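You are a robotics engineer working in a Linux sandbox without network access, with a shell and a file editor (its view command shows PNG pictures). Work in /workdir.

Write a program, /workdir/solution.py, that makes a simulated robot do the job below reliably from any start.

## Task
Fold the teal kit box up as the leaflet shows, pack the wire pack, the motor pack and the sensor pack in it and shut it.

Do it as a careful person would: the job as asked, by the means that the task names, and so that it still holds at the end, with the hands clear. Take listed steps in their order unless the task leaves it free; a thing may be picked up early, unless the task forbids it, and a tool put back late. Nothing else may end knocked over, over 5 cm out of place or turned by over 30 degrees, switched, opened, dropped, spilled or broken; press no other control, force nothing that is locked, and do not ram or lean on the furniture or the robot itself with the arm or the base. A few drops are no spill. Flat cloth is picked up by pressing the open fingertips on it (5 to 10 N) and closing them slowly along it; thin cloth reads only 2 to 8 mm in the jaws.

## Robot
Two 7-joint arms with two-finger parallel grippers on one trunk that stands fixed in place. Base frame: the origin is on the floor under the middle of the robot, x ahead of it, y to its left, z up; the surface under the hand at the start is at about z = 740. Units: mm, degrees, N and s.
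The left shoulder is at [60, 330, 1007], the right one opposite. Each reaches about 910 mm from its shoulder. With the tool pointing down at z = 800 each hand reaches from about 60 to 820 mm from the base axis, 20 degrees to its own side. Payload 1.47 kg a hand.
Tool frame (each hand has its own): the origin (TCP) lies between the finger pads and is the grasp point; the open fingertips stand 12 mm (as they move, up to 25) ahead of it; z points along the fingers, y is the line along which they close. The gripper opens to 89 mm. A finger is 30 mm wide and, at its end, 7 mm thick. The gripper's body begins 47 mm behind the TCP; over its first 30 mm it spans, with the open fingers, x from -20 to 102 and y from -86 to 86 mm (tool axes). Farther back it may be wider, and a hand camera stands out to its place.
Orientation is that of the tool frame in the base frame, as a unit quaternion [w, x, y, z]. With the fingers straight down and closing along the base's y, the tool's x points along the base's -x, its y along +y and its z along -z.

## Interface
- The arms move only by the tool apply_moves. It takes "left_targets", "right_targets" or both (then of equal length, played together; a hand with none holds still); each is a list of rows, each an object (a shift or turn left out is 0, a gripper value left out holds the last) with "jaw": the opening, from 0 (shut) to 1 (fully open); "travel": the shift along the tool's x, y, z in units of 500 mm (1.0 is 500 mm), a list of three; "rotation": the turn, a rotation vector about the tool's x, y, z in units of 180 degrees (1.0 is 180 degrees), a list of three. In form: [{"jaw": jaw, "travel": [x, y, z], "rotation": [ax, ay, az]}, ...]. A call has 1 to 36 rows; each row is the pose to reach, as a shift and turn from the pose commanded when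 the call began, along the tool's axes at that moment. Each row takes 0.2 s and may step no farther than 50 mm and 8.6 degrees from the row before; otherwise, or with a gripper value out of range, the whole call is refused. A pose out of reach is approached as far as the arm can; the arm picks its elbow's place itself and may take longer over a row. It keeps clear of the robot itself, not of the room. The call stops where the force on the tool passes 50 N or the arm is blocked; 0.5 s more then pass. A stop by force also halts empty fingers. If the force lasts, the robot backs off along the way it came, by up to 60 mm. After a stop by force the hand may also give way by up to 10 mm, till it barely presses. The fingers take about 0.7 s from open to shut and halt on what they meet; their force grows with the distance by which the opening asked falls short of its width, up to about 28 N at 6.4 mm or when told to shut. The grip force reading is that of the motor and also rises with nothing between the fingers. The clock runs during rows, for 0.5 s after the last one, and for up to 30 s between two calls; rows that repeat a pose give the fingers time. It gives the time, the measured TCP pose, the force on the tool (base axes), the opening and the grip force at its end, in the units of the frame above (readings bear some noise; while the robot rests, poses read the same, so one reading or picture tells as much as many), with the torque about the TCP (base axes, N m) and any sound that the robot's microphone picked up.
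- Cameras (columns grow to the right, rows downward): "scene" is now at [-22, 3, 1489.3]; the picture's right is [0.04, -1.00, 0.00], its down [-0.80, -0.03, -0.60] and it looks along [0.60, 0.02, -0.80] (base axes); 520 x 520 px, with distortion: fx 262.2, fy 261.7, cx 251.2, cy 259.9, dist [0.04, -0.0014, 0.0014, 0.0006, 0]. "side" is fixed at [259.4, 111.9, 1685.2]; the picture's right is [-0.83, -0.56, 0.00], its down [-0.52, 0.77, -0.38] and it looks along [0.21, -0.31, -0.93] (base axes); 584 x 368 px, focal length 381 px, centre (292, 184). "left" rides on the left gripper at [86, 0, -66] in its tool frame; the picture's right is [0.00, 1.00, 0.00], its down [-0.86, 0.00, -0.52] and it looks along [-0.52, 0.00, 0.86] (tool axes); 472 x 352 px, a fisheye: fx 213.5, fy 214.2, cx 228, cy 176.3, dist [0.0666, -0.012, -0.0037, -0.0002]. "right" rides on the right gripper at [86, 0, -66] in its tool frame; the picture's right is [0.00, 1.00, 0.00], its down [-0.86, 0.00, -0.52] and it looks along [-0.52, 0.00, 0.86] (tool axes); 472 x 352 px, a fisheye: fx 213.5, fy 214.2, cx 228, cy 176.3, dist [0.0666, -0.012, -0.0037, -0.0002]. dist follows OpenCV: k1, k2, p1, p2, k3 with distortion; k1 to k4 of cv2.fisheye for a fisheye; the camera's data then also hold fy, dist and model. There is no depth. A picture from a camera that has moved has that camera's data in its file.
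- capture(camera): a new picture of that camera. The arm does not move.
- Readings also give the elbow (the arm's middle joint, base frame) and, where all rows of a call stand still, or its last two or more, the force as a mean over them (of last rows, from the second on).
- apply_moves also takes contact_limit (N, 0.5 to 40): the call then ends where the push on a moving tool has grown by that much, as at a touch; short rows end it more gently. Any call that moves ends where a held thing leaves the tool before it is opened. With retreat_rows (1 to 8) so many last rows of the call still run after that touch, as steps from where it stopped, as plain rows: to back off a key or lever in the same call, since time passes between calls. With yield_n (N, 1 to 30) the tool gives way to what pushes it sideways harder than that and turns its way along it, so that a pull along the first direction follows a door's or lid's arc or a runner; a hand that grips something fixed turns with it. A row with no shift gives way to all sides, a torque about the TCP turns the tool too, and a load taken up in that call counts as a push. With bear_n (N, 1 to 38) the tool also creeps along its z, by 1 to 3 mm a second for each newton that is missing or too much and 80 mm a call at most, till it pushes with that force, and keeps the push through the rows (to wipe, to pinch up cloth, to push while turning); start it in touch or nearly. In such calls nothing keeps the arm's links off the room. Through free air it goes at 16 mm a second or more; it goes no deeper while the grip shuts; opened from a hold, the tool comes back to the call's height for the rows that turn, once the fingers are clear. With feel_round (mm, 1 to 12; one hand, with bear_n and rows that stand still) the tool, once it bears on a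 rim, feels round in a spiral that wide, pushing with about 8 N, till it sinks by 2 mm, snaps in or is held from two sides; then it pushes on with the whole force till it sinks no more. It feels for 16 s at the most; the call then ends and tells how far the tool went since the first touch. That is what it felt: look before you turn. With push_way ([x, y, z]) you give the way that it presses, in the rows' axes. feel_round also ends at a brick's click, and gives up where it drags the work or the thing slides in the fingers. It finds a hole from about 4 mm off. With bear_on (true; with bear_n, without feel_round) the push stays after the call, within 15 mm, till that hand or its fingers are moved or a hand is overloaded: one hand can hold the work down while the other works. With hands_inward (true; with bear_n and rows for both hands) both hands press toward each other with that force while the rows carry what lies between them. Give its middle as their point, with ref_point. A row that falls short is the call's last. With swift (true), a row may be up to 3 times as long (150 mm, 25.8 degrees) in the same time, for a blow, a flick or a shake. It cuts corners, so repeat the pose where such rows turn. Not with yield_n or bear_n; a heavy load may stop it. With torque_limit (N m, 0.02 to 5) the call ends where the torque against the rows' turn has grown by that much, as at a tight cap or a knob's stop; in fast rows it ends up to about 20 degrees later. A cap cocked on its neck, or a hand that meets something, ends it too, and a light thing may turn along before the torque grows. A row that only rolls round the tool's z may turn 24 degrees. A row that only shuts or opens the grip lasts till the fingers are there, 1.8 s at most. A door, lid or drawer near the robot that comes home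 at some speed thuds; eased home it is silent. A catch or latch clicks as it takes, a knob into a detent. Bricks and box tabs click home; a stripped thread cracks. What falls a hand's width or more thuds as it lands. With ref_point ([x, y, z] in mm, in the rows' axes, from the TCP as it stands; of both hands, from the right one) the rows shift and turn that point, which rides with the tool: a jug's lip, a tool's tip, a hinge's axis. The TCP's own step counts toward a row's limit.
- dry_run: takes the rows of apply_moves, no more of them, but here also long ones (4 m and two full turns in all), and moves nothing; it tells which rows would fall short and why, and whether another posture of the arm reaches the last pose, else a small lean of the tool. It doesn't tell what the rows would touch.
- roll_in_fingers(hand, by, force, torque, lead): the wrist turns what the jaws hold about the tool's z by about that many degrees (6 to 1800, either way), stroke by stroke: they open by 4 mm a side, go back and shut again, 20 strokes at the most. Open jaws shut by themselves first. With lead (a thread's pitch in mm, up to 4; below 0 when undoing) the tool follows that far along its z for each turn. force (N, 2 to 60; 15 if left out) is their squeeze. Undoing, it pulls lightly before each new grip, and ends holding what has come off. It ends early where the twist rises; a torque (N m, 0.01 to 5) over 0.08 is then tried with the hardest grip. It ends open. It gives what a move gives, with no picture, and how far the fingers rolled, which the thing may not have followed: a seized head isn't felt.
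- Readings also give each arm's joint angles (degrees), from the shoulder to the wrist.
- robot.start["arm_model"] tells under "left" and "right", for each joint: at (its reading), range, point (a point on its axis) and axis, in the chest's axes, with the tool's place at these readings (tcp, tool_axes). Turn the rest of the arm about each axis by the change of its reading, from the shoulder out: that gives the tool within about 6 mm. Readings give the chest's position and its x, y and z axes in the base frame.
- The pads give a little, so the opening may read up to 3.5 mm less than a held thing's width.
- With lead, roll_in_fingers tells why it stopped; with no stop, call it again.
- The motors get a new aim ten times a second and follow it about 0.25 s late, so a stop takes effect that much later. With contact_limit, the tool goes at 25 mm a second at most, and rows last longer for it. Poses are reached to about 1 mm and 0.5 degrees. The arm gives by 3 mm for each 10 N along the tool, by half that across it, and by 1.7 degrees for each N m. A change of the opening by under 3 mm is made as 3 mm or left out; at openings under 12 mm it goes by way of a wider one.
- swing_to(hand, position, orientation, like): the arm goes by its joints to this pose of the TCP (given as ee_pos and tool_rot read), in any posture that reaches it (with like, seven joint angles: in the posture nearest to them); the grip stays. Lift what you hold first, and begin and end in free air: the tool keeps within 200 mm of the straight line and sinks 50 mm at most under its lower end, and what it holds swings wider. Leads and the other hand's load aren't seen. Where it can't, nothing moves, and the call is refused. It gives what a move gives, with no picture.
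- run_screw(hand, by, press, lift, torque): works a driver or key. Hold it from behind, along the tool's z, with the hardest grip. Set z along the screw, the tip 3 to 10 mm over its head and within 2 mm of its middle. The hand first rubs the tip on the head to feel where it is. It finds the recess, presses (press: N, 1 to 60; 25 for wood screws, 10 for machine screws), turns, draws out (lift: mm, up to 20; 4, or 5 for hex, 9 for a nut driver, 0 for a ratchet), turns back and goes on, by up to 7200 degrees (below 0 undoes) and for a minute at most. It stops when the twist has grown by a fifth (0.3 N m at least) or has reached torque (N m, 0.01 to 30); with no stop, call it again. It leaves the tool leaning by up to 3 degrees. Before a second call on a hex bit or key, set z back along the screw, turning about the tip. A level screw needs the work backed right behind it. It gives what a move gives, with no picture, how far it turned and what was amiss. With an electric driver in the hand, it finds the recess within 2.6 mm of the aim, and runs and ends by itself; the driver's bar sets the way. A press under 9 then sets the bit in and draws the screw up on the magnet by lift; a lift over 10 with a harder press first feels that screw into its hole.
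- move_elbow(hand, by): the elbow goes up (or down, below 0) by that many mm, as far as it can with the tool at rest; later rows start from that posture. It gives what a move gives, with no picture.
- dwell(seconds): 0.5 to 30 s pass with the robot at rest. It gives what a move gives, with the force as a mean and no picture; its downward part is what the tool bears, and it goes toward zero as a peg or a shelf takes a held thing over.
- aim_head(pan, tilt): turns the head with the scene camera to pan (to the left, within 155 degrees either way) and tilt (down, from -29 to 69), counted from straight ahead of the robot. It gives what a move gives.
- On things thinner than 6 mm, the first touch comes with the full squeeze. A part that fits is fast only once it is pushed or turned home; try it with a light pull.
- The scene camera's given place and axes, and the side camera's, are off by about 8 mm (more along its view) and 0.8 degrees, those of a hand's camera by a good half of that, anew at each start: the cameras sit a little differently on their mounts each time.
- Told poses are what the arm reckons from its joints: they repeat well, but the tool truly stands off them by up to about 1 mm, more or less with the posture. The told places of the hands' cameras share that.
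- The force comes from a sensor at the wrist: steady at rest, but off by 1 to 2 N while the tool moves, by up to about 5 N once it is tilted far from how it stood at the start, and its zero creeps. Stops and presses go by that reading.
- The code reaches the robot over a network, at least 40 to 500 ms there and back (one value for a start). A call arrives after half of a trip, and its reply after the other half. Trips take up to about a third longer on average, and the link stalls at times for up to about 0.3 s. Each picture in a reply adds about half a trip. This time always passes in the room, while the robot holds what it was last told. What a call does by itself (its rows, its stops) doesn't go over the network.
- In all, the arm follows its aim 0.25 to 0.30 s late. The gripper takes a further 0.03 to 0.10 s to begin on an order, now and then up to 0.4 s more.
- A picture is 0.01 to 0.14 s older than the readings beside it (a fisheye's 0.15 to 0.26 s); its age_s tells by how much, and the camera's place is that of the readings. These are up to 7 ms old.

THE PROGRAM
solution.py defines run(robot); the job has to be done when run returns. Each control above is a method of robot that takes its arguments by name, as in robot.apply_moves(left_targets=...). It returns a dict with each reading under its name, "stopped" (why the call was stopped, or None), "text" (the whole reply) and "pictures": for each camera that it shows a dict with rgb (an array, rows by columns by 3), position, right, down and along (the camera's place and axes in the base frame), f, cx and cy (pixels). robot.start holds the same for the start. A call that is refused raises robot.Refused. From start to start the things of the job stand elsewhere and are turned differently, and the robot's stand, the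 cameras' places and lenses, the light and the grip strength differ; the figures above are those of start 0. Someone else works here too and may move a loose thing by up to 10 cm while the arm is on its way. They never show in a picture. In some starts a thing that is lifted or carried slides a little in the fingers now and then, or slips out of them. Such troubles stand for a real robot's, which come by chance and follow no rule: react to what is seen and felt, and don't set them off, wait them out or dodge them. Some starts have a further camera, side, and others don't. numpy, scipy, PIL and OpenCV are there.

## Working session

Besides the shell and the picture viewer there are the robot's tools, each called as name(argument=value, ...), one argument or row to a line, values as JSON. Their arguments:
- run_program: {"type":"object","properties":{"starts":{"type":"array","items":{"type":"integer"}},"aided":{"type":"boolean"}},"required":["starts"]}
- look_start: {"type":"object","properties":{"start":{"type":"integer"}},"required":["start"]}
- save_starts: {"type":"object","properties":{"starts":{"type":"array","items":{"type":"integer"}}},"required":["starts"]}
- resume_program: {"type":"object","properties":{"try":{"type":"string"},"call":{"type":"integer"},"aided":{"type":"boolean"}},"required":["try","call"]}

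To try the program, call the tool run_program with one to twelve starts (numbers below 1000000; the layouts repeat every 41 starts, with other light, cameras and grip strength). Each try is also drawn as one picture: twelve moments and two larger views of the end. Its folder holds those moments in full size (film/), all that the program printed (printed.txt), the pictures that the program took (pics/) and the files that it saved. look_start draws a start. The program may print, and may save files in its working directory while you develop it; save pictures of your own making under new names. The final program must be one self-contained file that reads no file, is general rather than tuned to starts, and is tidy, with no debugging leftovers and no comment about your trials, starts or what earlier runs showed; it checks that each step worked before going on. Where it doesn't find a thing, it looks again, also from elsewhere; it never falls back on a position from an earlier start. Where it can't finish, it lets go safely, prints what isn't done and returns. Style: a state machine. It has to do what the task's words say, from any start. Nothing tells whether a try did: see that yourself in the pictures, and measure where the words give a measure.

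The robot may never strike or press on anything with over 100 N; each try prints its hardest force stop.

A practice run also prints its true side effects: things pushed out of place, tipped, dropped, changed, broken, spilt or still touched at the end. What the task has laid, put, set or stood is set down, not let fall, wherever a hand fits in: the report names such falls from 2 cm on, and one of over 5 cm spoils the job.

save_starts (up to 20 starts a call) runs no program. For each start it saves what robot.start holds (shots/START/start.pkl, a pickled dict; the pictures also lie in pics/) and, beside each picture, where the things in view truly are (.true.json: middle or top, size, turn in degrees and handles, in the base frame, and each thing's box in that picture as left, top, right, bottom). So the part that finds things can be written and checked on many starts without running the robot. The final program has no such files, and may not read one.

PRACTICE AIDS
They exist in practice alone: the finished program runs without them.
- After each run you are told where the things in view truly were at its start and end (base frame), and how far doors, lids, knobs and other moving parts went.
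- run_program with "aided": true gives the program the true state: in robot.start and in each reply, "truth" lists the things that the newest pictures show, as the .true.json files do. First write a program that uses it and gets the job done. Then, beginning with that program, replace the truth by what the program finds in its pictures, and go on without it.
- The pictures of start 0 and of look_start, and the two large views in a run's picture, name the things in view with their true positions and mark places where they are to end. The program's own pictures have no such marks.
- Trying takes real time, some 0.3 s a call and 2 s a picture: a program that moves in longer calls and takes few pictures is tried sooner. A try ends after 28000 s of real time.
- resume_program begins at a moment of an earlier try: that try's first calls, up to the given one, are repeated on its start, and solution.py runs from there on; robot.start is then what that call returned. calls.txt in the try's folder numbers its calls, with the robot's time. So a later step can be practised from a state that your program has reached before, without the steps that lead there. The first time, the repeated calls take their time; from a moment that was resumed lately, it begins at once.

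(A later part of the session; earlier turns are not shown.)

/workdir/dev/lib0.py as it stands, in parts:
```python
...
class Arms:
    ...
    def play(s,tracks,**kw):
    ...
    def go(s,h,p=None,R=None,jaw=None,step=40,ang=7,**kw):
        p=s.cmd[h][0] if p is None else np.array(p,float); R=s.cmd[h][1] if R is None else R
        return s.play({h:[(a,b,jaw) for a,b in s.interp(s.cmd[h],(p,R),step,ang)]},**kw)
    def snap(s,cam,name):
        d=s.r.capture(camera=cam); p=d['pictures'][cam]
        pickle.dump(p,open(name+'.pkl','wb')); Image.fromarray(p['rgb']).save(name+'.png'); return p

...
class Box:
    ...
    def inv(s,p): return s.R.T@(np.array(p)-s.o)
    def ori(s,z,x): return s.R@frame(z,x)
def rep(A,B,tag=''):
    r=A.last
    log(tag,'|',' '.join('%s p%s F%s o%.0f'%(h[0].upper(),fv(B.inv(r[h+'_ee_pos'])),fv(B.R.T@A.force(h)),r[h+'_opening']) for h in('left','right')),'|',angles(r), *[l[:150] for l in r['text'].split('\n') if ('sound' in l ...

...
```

```bash
/workdir/L
```

```text
/workdir/runs/010_start0
[-60.0, -87.4, 42.4, 148.5, 49.5, 105.5, 55.0]
press | L p(33.1 44.0 26.1) F(-4.8 7.9 23.3) o0 R p(-100.1 -80.0 250.0) F(-0.2 0.2 0.1) o89 | box[409, -177, 741] y178.0 t0
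over | L p(33.3 43.6 26.1) F(-4.2 7.1 22.6) o0 R p(-108.1 -39.2 37.2) F(0.0 -0.1 0.1) o89 | box[409, -177, 741] y178.0 t0
[-150.28372401  -39.30289843   -5.17532651]
STOP stopped in row 6 (right hand): the force on the tool changed by as muc
[-110.98618838  -38.63679497    3.32467349]
STOP stopped in row 11 (right hand): the force on the tool changed by as mu
edge | L p(34.1 42.7 25.9) F(-3.2 6.8 23.5) o0 R p(-90.4 -40.4 18.8) F(-0.3 -0.4 2.9) o89 | box[409, -178, 741] y178.0 t0
[-133.34369638  -40.40083468    2.22467349]
push 2 | L p(34.2 42.7 25.9) F(-3.1 6.5 23.2) o0 R p(-89.8 -40.4 18.2) F(-4.3 -1.8 9.2) o89 | box[409, -178, 741] y178.0 t0
th3 | L p(34.2 42.7 25.9) F(-3.0 6.6 23.4) o0 R p(-88.2 -40.1 19.7) F(-0.8 -0.4 2.3) o89 | box[409, -178, 741] y178.0 t0
th6 | L p(34.3 42.6 25.9) F(-2.9 6.5 23.5) o0 R p(-89.0 -40.6 21.9) F(-0.1 -0.1 0.1) o89 | box[409, -178, 741] y178.0 t0
th10 | L p(34.3 42.6 25.9) F(-3.0 6.6 23.3) o0 R p(-87.4 -40.3 25.4) F(0.0 -0.1 -0.1) o89 | box[409, -178, 741] y178.0 t0
STOP stopped in row 11 (right hand): the force on the tool changed by as mu
edge | L p(34.6 42.2 25.9) F(-2.3 5.4 22.7) o0 R p(-90.5 -40.4 16.4) F(0.0 -0.1 0.2) o89 | box[410, -178, 741] y178.0 t0
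[-133.44365237  -40.40380131   -0.17532651]
push 4 | L p(34.7 42.0 26.1) F(-1.9 4.9 22.7) o0 R p(-89.8 -41.1 16.0) F(-4.5 -0.0 0.3) o89 | box[410, -179, 741] y178.0 t0
th3 | L p(34.9 42.0 26.1) F(-3.2 5.9 24.1) o0 R p(-89.6 -41.1 19.1) F(-4.0 -1.2 -0.5) o89 | box[410, -179, 741] y178.0 t0 RS=3
th6 | L p(34.9 42.0 26.1) F(-3.2 6.0 24.5) o0 R p(-89.4 -41.1 21.5) F(-3.0 -0.8 -1.1) o89 | box[410, -179, 741] y178.0 t0 RS=5
th10 | L p(35.1 41.5 26.2) F(-2.3 5.9 23.9) o0 R p(-88.0 -41.5 25.0) F(-3.5 -0.8 -1.6) o89 | box[411, -179, 741] y179.0 t0 RS=8
th15 | L p(35.1 41.4 26.2) F(-2.0 5.7 23.9) o0 R p(-84.6 -39.9 30.7) F(0.0 0.0 0.2) o89 | box[411, -179, 741] y179.0 t0
STOP stopped in row 11 (right hand): the force on the tool changed by as mu
edge | L p(35.2 41.2 26.2) F(-1.8 5.2 23.8) o0 R p(-88.4 -40.1 12.0) F(0.0 -0.2 0.2) o89 | box[411, -179, 741] y179.0 t0
[-131.35050991  -40.14159022   -4.57532651]
push 4 | L p(35.2 41.2 26.2) F(-1.5 5.1 23.4) o0 R p(-88.2 -40.2 11.2) F(-6.5 -0.4 2.5) o89 | box[411, -179, 741] y179.0 t0
th3 | L p(35.6 41.0 26.2) F(-0.9 4.7 23.4) o0 R p(-87.2 -40.8 12.7) F(-5.8 -0.7 -0.3) o89 | box[411, -180, 741] y179.0 t0 RS=1
th6 | L p(35.5 41.0 26.0) F(-0.9 4.6 23.2) o0 R p(-87.2 -41.0 15.7) F(-5.5 -1.5 -1.1) o89 | box[412, -180, 741] y179.0 t0 RS=5
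th10 | L p(35.5 40.9 26.0) F(-1.4 6.2 25.3) o0 R p(-87.0 -41.0 18.5) F(-5.4 -2.1 -1.4) o89 | box[412, -180, 741] y179.0 t0 RS=7
th15 | L p(35.6 40.8 26.0) F(-1.1 5.7 24.4) o0 R p(-86.2 -40.9 22.9) F(-4.7 -1.4 -2.5) o89 | box[412, -180, 741] y179.0 t0 RS=13
th20 | L p(35.8 40.7 26.0) F(-1.2 6.0 25.4) o0 R p(-85.0 -41.4 26.7) F(-4.8 -2.0 -2.2) o89 | box[412, -180, 741] y179.0 t0 RS=17
th30 | L p(36.0 40.6 26.0) F(-0.4 3.9 24.1) o0 R p(-81.8 -41.8 33.9) F(-7.1 -1.8 -0.7) o89 | box[412, -180, 741] y179.0 t0 RS=26
th45 | L p(37.1 40.6 26.1) F(0.2 4.3 24.2) o0 R p(-75.0 -42.1 42.9) F(-9.9 -4.3 2.8) o89 | box[413, -180, 741] y179.0 t0 RS=38
th60 | L p(37.2 40.5 26.1) F(0.3 4.3 25.0) o0 R p(-61.7 -41.0 50.5) F(-4.6 -0.8 1.5) o89 | box[413, -180, 741] y179.0 t0 RS=58
th75 | L p(37.3 40.5 26.1) F(0.7 3.9 24.8) o0 R p(-48.8 -40.1 53.2) F(-3.5 -0.1 1.6) o89 | box[413, -180, 741] y179.0 t0 RS=74
th90 | L p(37.3 40.4 26.1) F(0.3 4.3 25.2) o0 R p(-40.8 -39.7 57.6) F(-3.2 -0.1 -2.3) o89 | box[413, -181, 741] y179.0 t0 RS=84
  rel | L p(37.3 40.4 26.1) F(0.2 4.3 25.5) o0 R p(-82.7 -40.0 47.3) F(0.4 0.0 0.4) o89 | box[413, -181, 741] y179.0 t0 RS=40
th105 | L p(37.3 40.3 26.1) F(0.3 4.4 25.3) o0 R p(-30.8 -39.7 56.3) F(-3.1 0.1 -0.8) o89 | box[413, -181, 741] y179.0 t0 RS=98
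  rel | L p(37.3 40.3 26.1) F(0.3 4.1 25.0) o0 R p(-82.9 -40.8 47.0) F(0.2 0.0 0.1) o89 | box[413, -181, 741] y179.0 t0 RS=48
th120 | L p(37.3 40.2 26.1) F(0.5 3.6 24.5) o0 R p(-21.0 -39.9 52.2) F(-3.2 -0.4 -0.2) o89 | box[414, -181, 741] y179.0 t0 RS=113
  rel | L p(37.4 40.1 26.1) F(0.5 3.5 24.9) o0 R p(-83.0 -40.7 46.7) F(0.2 0.0 0.3) o89 | box[414, -181, 741] y179.0 t0 RS=56
th140 | L p(37.3 40.1 26.1) F(0.5 3.6 24.7) o0 R p(-10.6 -39.6 43.6) F(-4.3 -0.9 2.2) o89 | box[414, -181, 741] y179.0 t0 RS=134
  rel | L p(37.2 39.9 26.2) F(0.5 3.5 25.0) o0 R p(-82.7 -40.3 46.3) F(0.0 0.0 0.3) o89 | box[414, -181, 741] y179.0 t0 RS=68
later | L p(37.2 39.7 26.2) F(0.5 3.3 24.5) o0 R p(-83.0 -40.0 46.5) F(0.1 0.4 0.3) o89 | box[414, -181, 741] y179.0 t0 RS=68
later | L p(37.1 39.5 26.2) F(0.4 3.1 24.3) o0 R p(-83.0 -40.0 46.5) F(0.2 0.4 0.2) o89 | box[414, -181, 741] y179.0 t0 RS=68
```

```bash
cd /workdir/dev && cat > e4.py <<'E'
def run(robot):
    A=Arms(robot); B=Box(414,-181,-0.8)
    Rr=B.ori([0,0,-1],[0,-1,0])
    def goto(x,z,**kw): return A.go('right',B.p(x,-40,z+24.4),Rr,**kw)
    goto(-130,70); goto(-130,70,jaw=0); goto(-130,40)
    def arc(t0,t1,r=40):
        ps=[]
        for th in np.linspace(t0,t1,int(abs(t1-t0)/8)+2):
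            t=np.radians(th); n=np.array([-np.sin(t),-np.cos(t)])
            q=np.array([-86.5-r*np.cos(t),1.5+r*np.sin(t)])+1.5*n
            ps.append((B.p(q[0]-7,-40,q[1]+24.4),Rr,None))
        A.play({'right':ps})
    def out(): 
        p=B.inv(A.cmd['right'][0]); A.go('right',B.p(p[0]-15,-40,85),step=8); A.go('right',B.p(-135,-40,85)); rep(A,B,'   rel'); goto(-130,35)
    arc(60,134); rep(A,B,'134'); robot.dwell(seconds=25); A.last=robot.dwell(seconds=1); rep(A,B,'held'); out()
    for i in range(2):
        arc(60,134); rep(A,B,'134'); out()
    arc(60,160); rep(A,B,'160'); out()
    arc(60,175); rep(A,B,'175'); A.snap('side','a')
    p=A.cmd['right'][0]; A.go('right',p-[0,0,10],step=2); rep(A,B,'press'); A.snap('scene','b'); out()
    A.snap('side','c')
    # reverse
    for tgt in (60,30,5):
        goto(-130,75);goto(-60,75); goto(-60,40)
        ps=[]
        for th in np.linspace(110,tgt,12):
            t=np.radians(th); q=np.array([-86.5-40*np.cos(t),1.5+40*np.sin(t)])+1.5*np.array([np.sin(t),np.cos(t)])
            ps.append((B.p(q[0]+7,-40,q[1]+24.4),Rr,None))
        A.play({'right':ps}); rep(A,B,'rev %d'%tgt)
        A.go('right',B.p(-70,-40,70),step=8); goto(-70,75); rep(A,B,'   rel')
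    goto(-150,75); goto(-150,10); goto(-130,10); arc(25,100);  rep(A,B,'100'); out()
E
cat lib0.py e4.py > ../solution.py; tail -4 ../runs/010_start0/calls.txt
```

```text
56 97.1 s apply_moves
57 117.7 s dwell
58 148.3 s dwell
59 148.3 s capture
```

resume_program(
  try="runs/010_start0",
  call=58,
  aided=true,
)

```text
start 0: the program ran to its end; ended at 248 s after 54 calls; force stops 4, the hardest at 73 N; side effects: starter box is still touched; starter box right side is still touched; picture: runs/011_start0/film.png
truly, at the start (base frame, mm): teal kit box middle [406.0, -171.0, 741.0], turned 178.0 degrees; wire pack middle [482.0, 66.0, 749.0], turned -66.0 degrees; teal kit box inside top [406.0, -173.0, 743.0], turned 178.0 degrees; motor pack middle [600.0, 105.0, 751.0], turned 123.0 degrees; sensor pack middle [630.0, 4.0, 749.0], turned 116.0 degrees; teal kit box inner wall middle [410.0, -17.0, 741.0], turned to -0.0 degrees (shut 90.0, open 0.0); teal kit box wall top middle [409.0, -45.0, 741.0], turned to -0.0 degrees (shut 90.0, open 0.0); teal kit box front wall middle [409.0, -74.0, 741.0], turned to -0.0 degrees (shut 90.0, open 0.0); teal kit box left front ear middle [521.0, -77.0, 741.0], turned to -0.0 degrees (shut 90.0, open 0.0); teal kit box back wall middle [403.0, -269.0, 741.0], turned to -0.0 degrees (shut 90.0, open 0.0); teal kit box right back ear middle [291.0, -265.0, 741.0], turned to 0.0 degrees (shut 90.0, open 0.0); teal kit box lid middle [400.0, -361.0, 741.0], turned to -0.0 degrees (shut 90.0, open 0.0); teal kit box right front ear middle [297.0, -71.0, 741.0], turned to -0.0 degrees (shut 90.0, open 0.0); teal kit box right side middle [294.0, -168.0, 741.0], turned to -0.0 degrees (shut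 90.0, open 0.0); teal kit box left back ear middle [515.0, -271.0, 741.0], turned to 0.0 degrees (shut 90.0, open 0.0); teal kit box left side middle [518.0, -175.0, 741.0], turned to -0.0 degrees (shut 90.0, open 0.0)
truly, at the end (base frame, mm): teal kit box middle [389.0, -184.0, 741.0], turned -180.0 degrees; wire pack middle [482.0, 66.0, 749.0], turned -66.0 degrees; teal kit box inside top [389.0, -185.0, 743.0], turned -180.0 degrees; motor pack middle [600.0, 105.0, 751.0], turned 123.0 degrees; sensor pack middle [630.0, 4.0, 749.0], turned 116.0 degrees; teal kit box right side middle [286.0, -184.0, 761.0], turned to 50.9 degrees (shut 90.0, open 0.0); teal kit box right back ear middle [275.0, -276.0, 752.0], turned to -32.0 degrees (shut 90.0, open 0.0); teal kit box left front ear middle [501.0, -86.0, 742.0], turned to 0.0 degrees (shut 90.0, open 0.0); teal kit box front wall middle [389.0, -86.0, 742.0], turned to 0.1 degrees (shut 90.0, open 0.0); teal kit box left side middle [501.0, -184.0, 742.0], turned to 0.8 degrees (shut 90.0, open 0.0); teal kit box wall top middle [389.0, -58.0, 742.0], turned to -0.0 degrees (shut 90.0, open 0.0); teal kit box inner wall middle [389.0, -29.0, 742.0], turned to -0.0 degrees (shut 90.0, open 0.0); teal kit box back wall middle [389.0, -281.0, 741.0], turned to 0.0 degrees (shut 90.0, open 0.0); teal kit box right front ear middle [274.0, -91.0, 751.0], turned to -34.3 degrees (shut 90.0, open 0.0); teal kit box left back ear middle [501.0, -280.0, 742.0], turned to 1.1 degrees (shut 90.0, open 0.0); teal kit box right lid wing middle [288.0, -376.0, 741.0], turned to 0.0 degrees (shut 90.0, open 0.0)
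truly, parts that move: teal kit box inner wall turns from 90 (shut) to 0 (open) degrees: -0 at the start, -0 to -0 on the way, -0 at the end; teal kit box wall top turns from 90 (shut) to 0 (open) degrees: -0 at the start, -0 to -0 on the way, -0 at the end; teal kit box front wall turns from 90 (shut) to 0 (open) degrees: -0 at the start, -0 to 0.1 on the way, 0.1 at the end; teal kit box left front ear turns from 90 (shut) to 0 (open) degrees: -0 at the start, -0 to -0 on the way, 0 at the end; teal kit box back wall turns from 90 (shut) to 0 (open) degrees: -0 at the start, -0 to 1.1 on the way, 0 at the end; teal kit box right back ear turns from 90 (shut) to 0 (open) degrees: 0 at the start, -78.2 to 0.1 on the way, -32 at the end; teal kit box lid turns from 90 (shut) to 0 (open) degrees: -0 at the start, -0.1 to -0 on the way, 0 at the end; teal kit box right front ear turns from 90 (shut) to 0 (open) degrees: -0 at the start, -78.2 to 0.1 on the way, -34.3 at the end
```

```bash
/workdir/L | sed 's/L p[^R]*R p/R p/'
```

```text
/workdir/runs/011_start0
134 | R p(-67.4 -39.9 56.3) F(-1.5 -0.5 0.9) o0 | box[414, -181, 741] y179.0 t0 RS=131
held | R p(-67.4 -39.9 56.4) F(-1.1 -0.7 1.3) o0 | box[414, -181, 741] y179.0 t0 RS=131
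   rel | R p(-135.1 -40.4 84.4) F(0.4 0.1 0.1) o0 | box[414, -181, 741] y179.0 t0 RS=77
134 | R p(-67.4 -40.2 56.3) F(-1.7 -0.8 1.2) o0 | box[414, -181, 741] y179.0 t0 RS=131
   rel | R p(-135.0 -40.4 85.3) F(0.2 0.6 0.3) o0 | box[414, -181, 741] y179.0 t0 RS=77
134 | R p(-67.0 -40.3 56.0) F(-1.2 -0.6 1.5) o0 | box[414, -181, 741] y179.0 t0 RS=132
   rel | R p(-134.8 -40.6 84.6) F(0.1 -0.1 0.3) o0 | box[414, -181, 741] y179.0 t0 RS=77
160 | R p(-58.5 -39.8 46.3) F(-11.5 -3.3 19.8) o0 | box[414, -181, 741] y180.0 t0 RS=147 RBE=-26 RFE=-26
   rel | R p(-135.1 -40.4 84.5) F(0.1 0.2 0.2) o0 | box[414, -181, 741] y180.0 t0 RS=81 RBE=-12 RFE=-12
175 | R p(-54.2 -39.9 37.9) F(-11.8 -4.8 26.5) o0 | box[414, -182, 741] y180.0 t0 RBE=-77 RS=161 RFE=-77
STOP stopped in row 5 (right hand): the force on the tool passed its limit 
press | R p(-52.1 -39.2 39.9) F(-2.5 -1.5 9.6) o0 | box[416, -181, 741] y180.0 t0 RBE=-73 RS=159 RFE=-73
   rel | R p(-136.0 -40.5 81.6) F(0.6 0.3 0.4) o0 | box[417, -182, 741] y180.0 t0 RBE=-39 RS=90 RFE=-39
rev 60 | R p(-95.9 -39.9 61.6) F(4.8 0.7 5.7) o0 | box[406, -184, 744] y178.0 t1 RS=69 RBE=-29 RFE=-35
   rel | R p(-70.9 -40.6 95.7) F(0.3 0.2 0.1) o0 | box[407, -184, 741] y178.0 t0 RS=80 RBE=-30 RFE=-35
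rev 30 | R p(-112.2 -40.8 46.7) F(3.2 -1.6 5.5) o0 | box[393, -185, 743] y179.0 t1 RS=54 RBE=-24 BW=1 RFE=-20 LBE=1
   rel | R p(-70.9 -40.9 96.1) F(0.3 0.4 0.1) o0 | box[394, -184, 741] y179.0 t0 RS=71 RBE=-30 RFE=-30 LBE=1
rev 5 | R p(-119.5 -39.7 31.0) F(0.1 -0.1 9.3) o0 | box[386, -183, 741] y-180.0 t0 RS=24 RBE=-29 RFE=-29 LBE=1
   rel | R p(-71.2 -40.7 96.1) F(0.5 0.4 0.1) o0 | box[387, -183, 741] y180.0 t0 RS=54 RBE=-30 LBE=1 RFE=-30
STOP stopped in row 2 (right hand): the force on the tool passed its limit 
STOP stopped in row 1 (right hand): the force on the tool passed its limit 
STOP stopped in row 2 (right hand): the force on the tool passed its limit 
100 | R p(-146.8 -41.3 60.4) F(-1.8 0.8 4.5) o0 | box[390, -184, 741] y-180.0 t0 RS=54 RBE=-32 RFE=-34 LBE=1
   rel | R p(-135.0 -39.9 84.0) F(0.3 0.4 0.1) o0 | box[390, -184, 741] y-180.0 t0 RS=54 RBE=-32 RFE=-34 LBE=1
```

```bash
cd /workdir/dev && cat > core.py <<'E'
import numpy as np
import cv2
from scipy.spatial.transform import Rotation

UP = np.array([0.0, 0.0, 1.0])
EX, EY = np.array([1.0, 0.0, 0.0]), np.array([0.0, 1.0, 0.0])
OPEN = 88.8


def vec(*v):
    return np.array(v, float)


def unit(v):
    return np.asarray(v, float) / np.linalg.norm(v)


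def sind(a):
    return np.sin(np.radians(a))


def cosd(a):
    return np.cos(np.radians(a))


def turn(axis, degrees):
    return Rotation.from_rotvec(unit(axis) * np.radians(degrees)).as_matrix()


def tip_reach(opening):
    """How far the fingertips stand ahead of the TCP; the fingers swing on 55 mm links."""
    return np.sqrt(55.0 ** 2 - (35.5 - (OPEN - opening) / 2) ** 2) - 30.0


class Pose:
    def __init__(self, p, R, opening):
        self.p, self.R, self.opening = np.asarray(p, float), R, opening

    def shifted(self, d):
        return Pose(self.p + d, self.R, self.opening)

    def opened(self, opening):
        return Pose(self.p, self.R, opening)

    def towards(self, other, step, angle=7.0):
        """Evenly spaced poses from here (left out) to the other."""
        rv = Rotation.from_matrix(self.R.T @ other.R).as_rotvec()
        n = int(max(1, np.ceil(np.linalg.norm(other.p - self.p) / step - 1e-6),
                    np.ceil(np.degrees(np.linalg.norm(rv)) / angle)))
        return [Pose(self.p + (other.p - self.p) * t, self.R @ Rotation.from_rotvec(rv * t).as_matrix(),
                     self.opening + (other.opening - self.opening) * t) for t in np.arange(1, n + 1) / n]


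class Frame:
    """The box's frame: x across it away from the robot, y towards its front wall, z up from the table.

    It is left-handed where the lid lies on the robot's left, which mirrors every move."""

    def __init__(self, x, y, z, yaw, hand=1):
        self.o, self.yaw, self.hand = vec(x, y, z), yaw, hand
        self.M = turn(UP, yaw) @ np.diag([1.0, hand, 1.0])

    def world(self, p):
        return self.o + np.asarray(p, float) @ self.M.T

    def local(self, p):
        return (np.asarray(p, float) - self.o) @ self.M

    def way(self, d):
        return self.M @ np.asarray(d, float)

    def pose(self, tip, fingers, camera, opening, offset=(0, 0, 0)):
        """The pose that puts the point 'offset' from the middle between the fingertips at 'tip'."""
        z, x = unit(self.way(fingers)), self.way(camera)
        x = unit(x - z * (x @ z))
        return Pose(self.world(np.asarray(tip) - offset) - z * tip_reach(opening),
                    np.column_stack([x, np.cross(z, x), z]), opening)


class Arms:
    """Moves along absolute poses, and keeps track of what the robot was last told."""

    def __init__(self, robot):
        self.robot, self.reply = robot, robot.start
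        self.told = {h: self.pose(h) for h in ("left", "right")}

    def pose(self, hand):
        w, x, y, z = self.reply[hand + "_tool_rot"]
        return Pose(self.reply[hand + "_ee_pos"], Rotation.from_quat([x, y, z, w]).as_matrix(),
                    self.reply[hand + "_opening"])

    def force(self, hand):
        return np.array(self.reply[hand + "_wrist_force"], float)

    def resync(self, hand):
        self.told[hand] = self.pose(hand).opened(self.told[hand].opening)

    def rows(self, hand, poses):
        start = self.told[hand]
        return [{"travel": (start.R.T @ (q.p - start.p) / 500).tolist(),
                 "rotation": (Rotation.from_matrix(start.R.T @ q.R).as_rotvec() / np.pi).tolist(),
                 "jaw": float(np.clip(q.opening / OPEN, 0, 1))} for q in poses]

    def path(self, hand, poses, step=35.0):
        out, last = [], self.told[hand]
        for q in poses:
            out += last.towards(q, step)
            last = q
        return out

    def play(self, tracks, **options):
        """Runs the hands' tracks together; tells whether they ran to their end."""
        n = max(len(t) for t in tracks.values())
        tracks = {h: t + t[-1:] * (n - len(t)) for h, t in tracks.items()}
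        calls = -(-n // 24) if n > 36 or self.turns_far(tracks) else 1
        for part in np.array_split(np.arange(n), calls):
            rows = {h + "_targets": self.rows(h, [t[i] for i in part]) for h, t in tracks.items()}
            self.reply = self.robot.apply_moves(**rows, **options)
            for h, t in tracks.items():
                self.told[h] = t[part[-1]]
            note(self, 'call')
            if self.reply["stopped"]:
                for h in self.told:
                    self.resync(h)
                return False
        return True

    def turns_far(self, tracks):
        return any(np.trace(self.told[h].R.T @ q.R) < -0.95 for h, t in tracks.items() for q in t)

    def move(self, hand, *poses, step=35.0, rest=0, **options):
        track = self.path(hand, poses, step)
        return self.play({hand: track + track[-1:] * rest}, **options)

    def wait(self, seconds):
        while seconds > 0:
            self.reply = self.robot.dwell(seconds=max(0.5, min(30, seconds)))
            seconds -= 30

    def swing(self, hand, pose):
        """Goes by the joints to a pose, into the plain posture with the elbow over the arm's plane."""
        side = 1 if hand == "left" else -1
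        first = -side * np.degrees(np.arctan2(pose.p[1] - 330 * side, pose.p[0] - 60))
        last = (first + side * np.degrees(np.arctan2(pose.R[1, 0], pose.R[0, 0])) + 180) % 360 - 180
        x, y, z, w = Rotation.from_matrix(pose.R).as_quat()
        self.reply = self.robot.swing_to(hand=hand, position=pose.p.tolist(), orientation=[w, x, y, z],
                                         like=[first, -15, 0, 130, 0, 65, last])
        self.resync(hand)
E
cat > dbg.py <<'E'

import pickle, json
from PIL import Image
DBG={'B':None}
def log(*a):
    with open('log.txt','a') as f: print(*a,file=f)
def fv(v): return '('+' '.join('%.1f'%x for x in v)+')'
SHORT={'inner wall':'IW','wall top':'WT','front wall':'FW','back wall':'BW','lid':'LID','lid flap':'FLAP','left lid wing':'LW','right lid wing':'RW','left side':'LS','right side':'RS','left front ear':'LFE','right front ear':'RFE','left back ear':'LBE','right back ear':'RBE'}
def things(rep): return {t['name']:t for t in rep.get('truth',[])}
def angles(rep):
    o=[]; T=things(rep)
    if 'teal kit box' in T:
        t=T['teal kit box']; o.append('box%s y%d%s'%(fv(t['centre']).replace('.0',''),(t['yaw']+90)%180-90,' TILT%s'%t['tilt'] if t['tilt'] else ''))
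    for n,s in SHORT.items():
        t=T.get('teal kit box '+n)
        if t and abs(t['now'])>=1: o.append('%s=%.0f'%(s,t['now']))
    return ' '.join(o)
def note(A,tag,hands=None):
    r=A.reply; B=DBG['B']
    extra=[l[:160] for l in r['text'].split('\n') if any(w in l for w in ('sound','hear','reach','stopped','click','thud','robot itself','slid'))]
    if tag=='call':
        if extra: log('   !',*extra)
        return
    s=''
    for h in hands or ('left','right'):
        q=A.pose(h); tip=q.p+q.R[:,2]*tip_reach(min(q.opening,OPEN))
        s+=' %s%s F%s o%.0f'%(h[0].upper(),fv(B.local(tip)),fv(A.force(h)@B.M),q.opening)
    log('%.0fs'%r['time'],tag,'|'+s,'|',angles(r))
def snap(A,cam,name):
    d=A.robot.capture(camera=cam); p=d['pictures'][cam]; p['truth']=d.get('truth'); p['reply']={k:v for k,v in d.items() if k not in('pictures','truth')}
    pickle.dump(p,open(name+'.pkl','wb')); Image.fromarray(p['rgb']).save(name+'.png'); return p
def true_frame(rep):
    T=things(rep); b=T['teal kit box']; yaw=(b['yaw']+90)%180-90; hand=1 if abs(b['yaw'])>90 else -1
    P=[(0,0)];Q=[b['centre'][:2]]
    for n,p in (('front wall',(0,71.5)),('back wall',(0,-71.5)),('left side',(86.5*hand,0)),('right side',(-86.5*hand,0))):
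        t=T.get('teal kit box '+n)
        if t: P.append((p[0],p[1]*hand)); Q.append(t['pivot'][:2])
    P=np.array(P,float);Q=np.array(Q,float)
    if len(P)>=3:
        a=P-P.mean(0);c=Q-Q.mean(0); y2=np.degrees(np.arctan2((a[:,0]*c[:,1]-a[:,1]*c[:,0]).sum(),(a*c).sum()))
        yaw=np.clip(y2,yaw-0.5,yaw+0.5)
    o=Q.mean(0)-turn(UP,yaw)[:2,:2]@P.mean(0)
    DBG['B']=Frame(o[0],o[1],740,yaw,hand); return DBG['B']
E
cat > e5.py <<'E'

DOWN=-UP
def pad_pose(B, hinge, out, camera, r, z, opening=45.0, tilt=6.0):
    fingers = -UP*cosd(tilt) - out*sind(tilt)
    across = out*cosd(tilt) - UP*sind(tilt)
    return B.pose(hinge + out*r + UP*z, fingers, camera, opening, across*opening/2)

def hold(A,hand,x,y,camera,opening,force=30,high=90):
    B=true_frame(A.reply)
    q=B.pose((x,y,3),DOWN,camera,opening)
    A.move(hand,q.shifted(UP*high),q.shifted(UP*8))
    A.move(hand,q,step=4); note(A,'touch',[hand]); f0=A.force(hand)
    t=q.shifted(-UP*4)
    for i in range(4):
        A.move(hand,t,step=3,rest=1); note(A,'hold',[hand])
        f=A.force(hand)-f0
        if f[2]>force-4: break
        t=t.shifted(vec(f[0]/2.5,f[1]/2.5,-min(7,(force-f[2])/2.0)))

def lift(A,hand,hinge,out,camera,length,push=7,top=45,high=90):
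    B=true_frame(A.reply)
    P=lambda r,z: pad_pose(B,hinge,out,camera,r,z)
    A.move(hand,P(length+8,high),P(length+8,10)); f0=A.force(hand)
    A.move(hand,P(length+8,-0.5),step=4); note(A,'table',[hand])
    d=3
    for i in range(4):
        A.move(hand,P(length-d,-0.5),step=4,rest=1); note(A,'edge')
        n=(A.force(hand)-f0)@B.way(out)
        if n>push-1.5: break
        d+=min(4,(push-n)/1.5)
    A.play({hand:[P((length-d)*cosd(a),(length-d)*sind(a)+0.7) for a in np.linspace(2,top,14)]}); note(A,'lifted')
    A.move(hand,P(length+4,length*sind(top)+4),step=6); note(A,'let go',[hand])

def over(A,hand,hinge,out,camera,length,a0,a1):
    B=true_frame(A.reply)
    P=lambda r,z: pad_pose(B,hinge,out,camera,r,z)
    def at(a):
        if a<=90: return P(length*cosd(a)+1.5*sind(a), max(5,length*sind(a)-10))
        r=length-11.5
        return P(r*cosd(a)+1.5*sind(a),1.5+r*sind(a)-1.5*cosd(a))
    return [at(a) for a in np.linspace(a0,a1,int(abs(a1-a0)/9)+2)],P

def run(robot):
    A=Arms(robot); B=true_frame(A.reply)
    A.swing('left',B.pose((0,200,250),DOWN,EX,OPEN)); log(A.reply['left_joint angles'])
    A.swing('right',B.pose((-60,-100,250),DOWN,-EY,OPEN)); log(A.reply['right_joint angles'])
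    hold(A,'left',0,100,EX,OPEN)
    for s,T in ((-1,[0,5,10,30,60]),(1,[10])):
        hinge=vec(86.5*s,-25,0); out=EX*s
        lift(A,'right',hinge,out,-EY,50.5)
        for k,t in enumerate(T):
            tr,P=over(A,'right',hinge,out,-EY,50.5,15 if k==0 else 55,137)
            A.move('right',*([P(54,6)] if k==0 else []),*tr,step=15); note(A,'over',['right'])
            if t: A.wait(t); note(A,'held %d'%t,['right'])
            A.move('right',*over(A,'right',hinge,out,-EY,50.5,137,55)[0],step=15); note(A,'rel',['right'])
        A.move('right',P(30,90))
    snap(A,'scene','a')
E
cat core.py dbg.py e5.py > ../solution.py
```

```text
(no output)
```

run_program(
  starts=[22],
  aided=true,
)

```text
start 22: the program ran to its end; ended at 199 s after 40 calls; force stops 0; side effects: starter box is still touched; starter box inner is still touched; picture: runs/012_start22/film.png
truly, at the start (base frame, mm): teal kit box middle [400.0, -81.0, 741.0], turned -177.0 degrees; wire pack middle [312.0, 132.0, 749.0], turned -173.0 degrees; teal kit box inside top [400.0, -83.0, 743.0], turned -177.0 degrees; motor pack middle [325.0, 207.0, 751.0], turned -143.0 degrees; sensor pack middle [463.0, 208.0, 749.0], turned 122.0 degrees; teal kit box back wall middle [405.0, -179.0, 741.0], turned to -0.0 degrees (shut 90.0, open 0.0); teal kit box left back ear middle [517.0, -173.0, 741.0], turned to 0.0 degrees (shut 90.0, open 0.0); teal kit box left side middle [512.0, -76.0, 741.0], turned to -0.0 degrees (shut 90.0, open 0.0); box leaflet middle [683.0, -178.0, 873.0], turned -90.0 degrees; teal kit box lid middle [409.0, -271.0, 741.0], turned to -0.0 degrees (shut 90.0, open 0.0); teal kit box front wall middle [395.0, 16.0, 741.0], turned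 to -0.0 degrees (shut 90.0, open 0.0); teal kit box left lid wing middle [511.0, -269.0, 741.0], turned to 0.0 degrees (shut 90.0, open 0.0); teal kit box right back ear middle [293.0, -184.0, 741.0], turned to 0.0 degrees (shut 90.0, open 0.0); teal kit box right side middle [288.0, -87.0, 741.0], turned to -0.0 degrees (shut 90.0, open 0.0); teal kit box left front ear middle [507.0, 21.0, 741.0], turned to -0.0 degrees (shut 90.0, open 0.0); teal kit box wall top middle [394.0, 45.0, 741.0], turned to -0.0 degrees (shut 90.0, open 0.0)
truly, at the end (base frame, mm): teal kit box middle [400.0, -83.0, 741.0], turned -177.0 degrees; wire pack middle [312.0, 132.0, 749.0], turned -173.0 degrees; teal kit box inside top [400.0, -84.0, 743.0], turned -177.0 degrees; motor pack middle [325.0, 207.0, 751.0], turned -143.0 degrees; sensor pack middle [463.0, 208.0, 749.0], turned 122.0 degrees; teal kit box front wall middle [395.0, 15.0, 741.0], turned to -0.0 degrees (shut 90.0, open 0.0); teal kit box wall top middle [394.0, 43.0, 741.0], turned to -0.3 degrees (shut 90.0, open 0.0); teal kit box inner wall middle [393.0, 72.0, 741.0], turned to 0.4 degrees (shut 90.0, open 0.0); teal kit box right front ear middle [283.0, 10.0, 742.0], turned to -0.0 degrees (shut 90.0, open 0.0); teal kit box left front ear middle [507.0, 20.0, 742.0], turned to 0.0 degrees (shut 90.0, open 0.0); teal kit box left side middle [512.0, -77.0, 742.0], turned to 0.0 degrees (shut 90.0, open 0.0); teal kit box left back ear middle [516.0, -174.0, 742.0], turned to 0.0 degrees (shut 90.0, open 0.0); teal kit box right side middle [288.0, -88.0, 742.0], turned to 0.5 degrees (shut 90.0, open 0.0); teal kit box back wall middle [404.0, -180.0, 741.0], turned to 0.0 degrees (shut 90.0, open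 0.0); box leaflet middle [683.0, -178.0, 873.0], turned -90.0 degrees; teal kit box left lid wing middle [510.0, -270.0, 742.0], turned to -0.0 degrees (shut 90.0, open 0.0)
truly, parts that move: teal kit box back wall turns from 90 (shut) to 0 (open) degrees: -0 at the start, -0 to -0 on the way, 0 at the end; teal kit box left back ear turns from 90 (shut) to 0 (open) degrees: 0 at the start, 0 to 0 on the way, 0 at the end; teal kit box left side turns from 90 (shut) to 0 (open) degrees: -0 at the start, -0 to 0.4 on the way, 0 at the end; teal kit box lid turns from 90 (shut) to 0 (open) degrees: -0 at the start, -0 to -0 on the way, -0 at the end; teal kit box front wall turns from 90 (shut) to 0 (open) degrees: -0 at the start, -0 to -0 on the way, -0 at the end; teal kit box left lid wing turns from 90 (shut) to 0 (open) degrees: 0 at the start, 0 to 0 on the way, -0 at the end; teal kit box right back ear turns from 90 (shut) to 0 (open) degrees: 0 at the start, 0 to 0 on the way, -0 at the end; teal kit box right side turns from 90 (shut) to 0 (open) degrees: -0 at the start, -0 to 0.6 on the way, 0.5 at the end
```

```bash
/workdir/L
```

```text
/workdir/runs/012_start22
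[33.1, -16.1, -0.2, 127.8, -0.1, 68.4, 36.1]
[24.6, -31.0, 2.0, 139.7, 1.1, 71.2, 112.9]
14s touch | L(-0.3 99.3 3.2) F(0.2 -0.6 1.1) o89 | box(400 -82 741) y3
15s hold | L(-0.4 99.2 2.9) F(-2.6 2.1 9.0) o89 | box(400 -82 741) y3
16s hold | L(-0.3 99.0 2.7) F(-5.6 4.3 23.2) o89 | box(400 -82 741) y3
18s hold | L(-0.3 99.2 2.7) F(-2.3 2.4 26.4) o89 | box(400 -82 741) y3
19s hold | L(-0.3 99.4 2.6) F(-2.6 4.0 32.0) o89 | box(400 -82 741) y3
22s table | R(-123.0 -25.0 2.8) F(-0.7 -1.2 4.2) o45 | box(400 -82 741) y3
24s edge | L(-0.8 99.6 2.6) F(-2.1 3.8 31.7) o89 R(-114.0 -24.5 2.7) F(-6.2 0.8 6.3) o46 | box(400 -82 741) y3
27s lifted | L(-0.6 99.6 2.6) F(-2.2 3.7 31.8) o89 R(-98.0 -25.2 37.0) F(0.1 -0.1 -0.2) o45 | box(401 -82 741) y3
29s let go | R(-118.9 -25.3 42.1) F(0.2 -0.3 0.1) o45 | box(401 -82 741) y3
33s over | R(-37.2 -25.1 31.8) F(-0.2 -0.1 0.0) o45 | box(401 -82 741) y3
36s rel | R(-95.1 -25.2 33.9) F(0.5 0.2 0.3) o45 | box(401 -82 741) y3
39s over | R(-36.7 -25.6 31.1) F(0.1 -0.2 -0.1) o45 | box(401 -82 741) y3
44s held 5 | R(-37.0 -25.6 31.3) F(0.1 -0.3 -0.1) o45 | box(401 -82 741) y3
47s rel | R(-94.9 -25.1 34.2) F(0.3 -0.3 0.0) o45 | box(401 -82 741) y3
50s over | R(-37.1 -24.5 31.6) F(0.5 0.3 -0.1) o45 | box(401 -82 741) y3
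61s held 10 | R(-36.9 -24.6 31.5) F(0.3 0.1 -0.3) o45 | box(401 -82 741) y3
64s rel | R(-95.1 -24.9 33.5) F(0.5 -0.1 -0.1) o45 | box(401 -82 741) y3
66s over | R(-37.4 -25.2 30.9) F(0.5 -0.1 -0.4) o45 | box(401 -82 741) y3
97s held 30 | R(-37.7 -25.1 31.0) F(0.4 -0.1 0.1) o45 | box(401 -82 741) y3
100s rel | R(-95.2 -25.1 33.6) F(0.5 -0.2 0.0) o45 | box(401 -82 741) y3
103s over | R(-36.7 -25.6 31.3) F(0.3 -0.3 0.1) o45 | box(401 -82 741) y3
164s held 60 | R(-37.1 -25.5 31.3) F(0.3 0.1 -0.1) o45 | box(401 -82 741) y3
167s rel | R(-94.6 -25.2 33.7) F(0.6 0.1 -0.1) o45 | box(401 -82 741) y3
172s table | R(123.6 -24.8 2.7) F(-0.3 -0.5 2.5) o45 | box(401 -82 741) y3
174s edge | L(-0.4 100.5 2.4) F(-2.1 2.6 29.0) o90 R(114.2 -25.0 2.7) F(2.6 -0.3 3.0) o46 | box(401 -82 741) y3
175s edge | L(-0.6 100.4 2.4) F(-2.5 2.5 29.3) o90 R(112.9 -25.2 3.2) F(7.1 0.1 0.1) o46 | box(400 -82 741) y3
178s lifted | L(-0.8 100.2 2.3) F(-2.6 2.3 29.3) o90 R(95.9 -25.0 33.9) F(0.6 0.3 -0.1) o45 | box(400 -83 741) y3
180s let go | R(118.9 -25.5 40.9) F(0.3 0.5 -0.2) o45 | box(400 -83 741) y3
184s over | R(36.7 -24.2 30.8) F(0.3 0.2 -0.1) o45 | box(400 -83 741) y3
195s held 10 | R(36.9 -24.4 31.0) F(0.4 -0.0 -0.2) o45 | box(400 -83 741) y3
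198s rel | R(95.3 -25.0 33.2) F(0.2 -0.0 0.3) o45 | box(400 -83 741) y3
```

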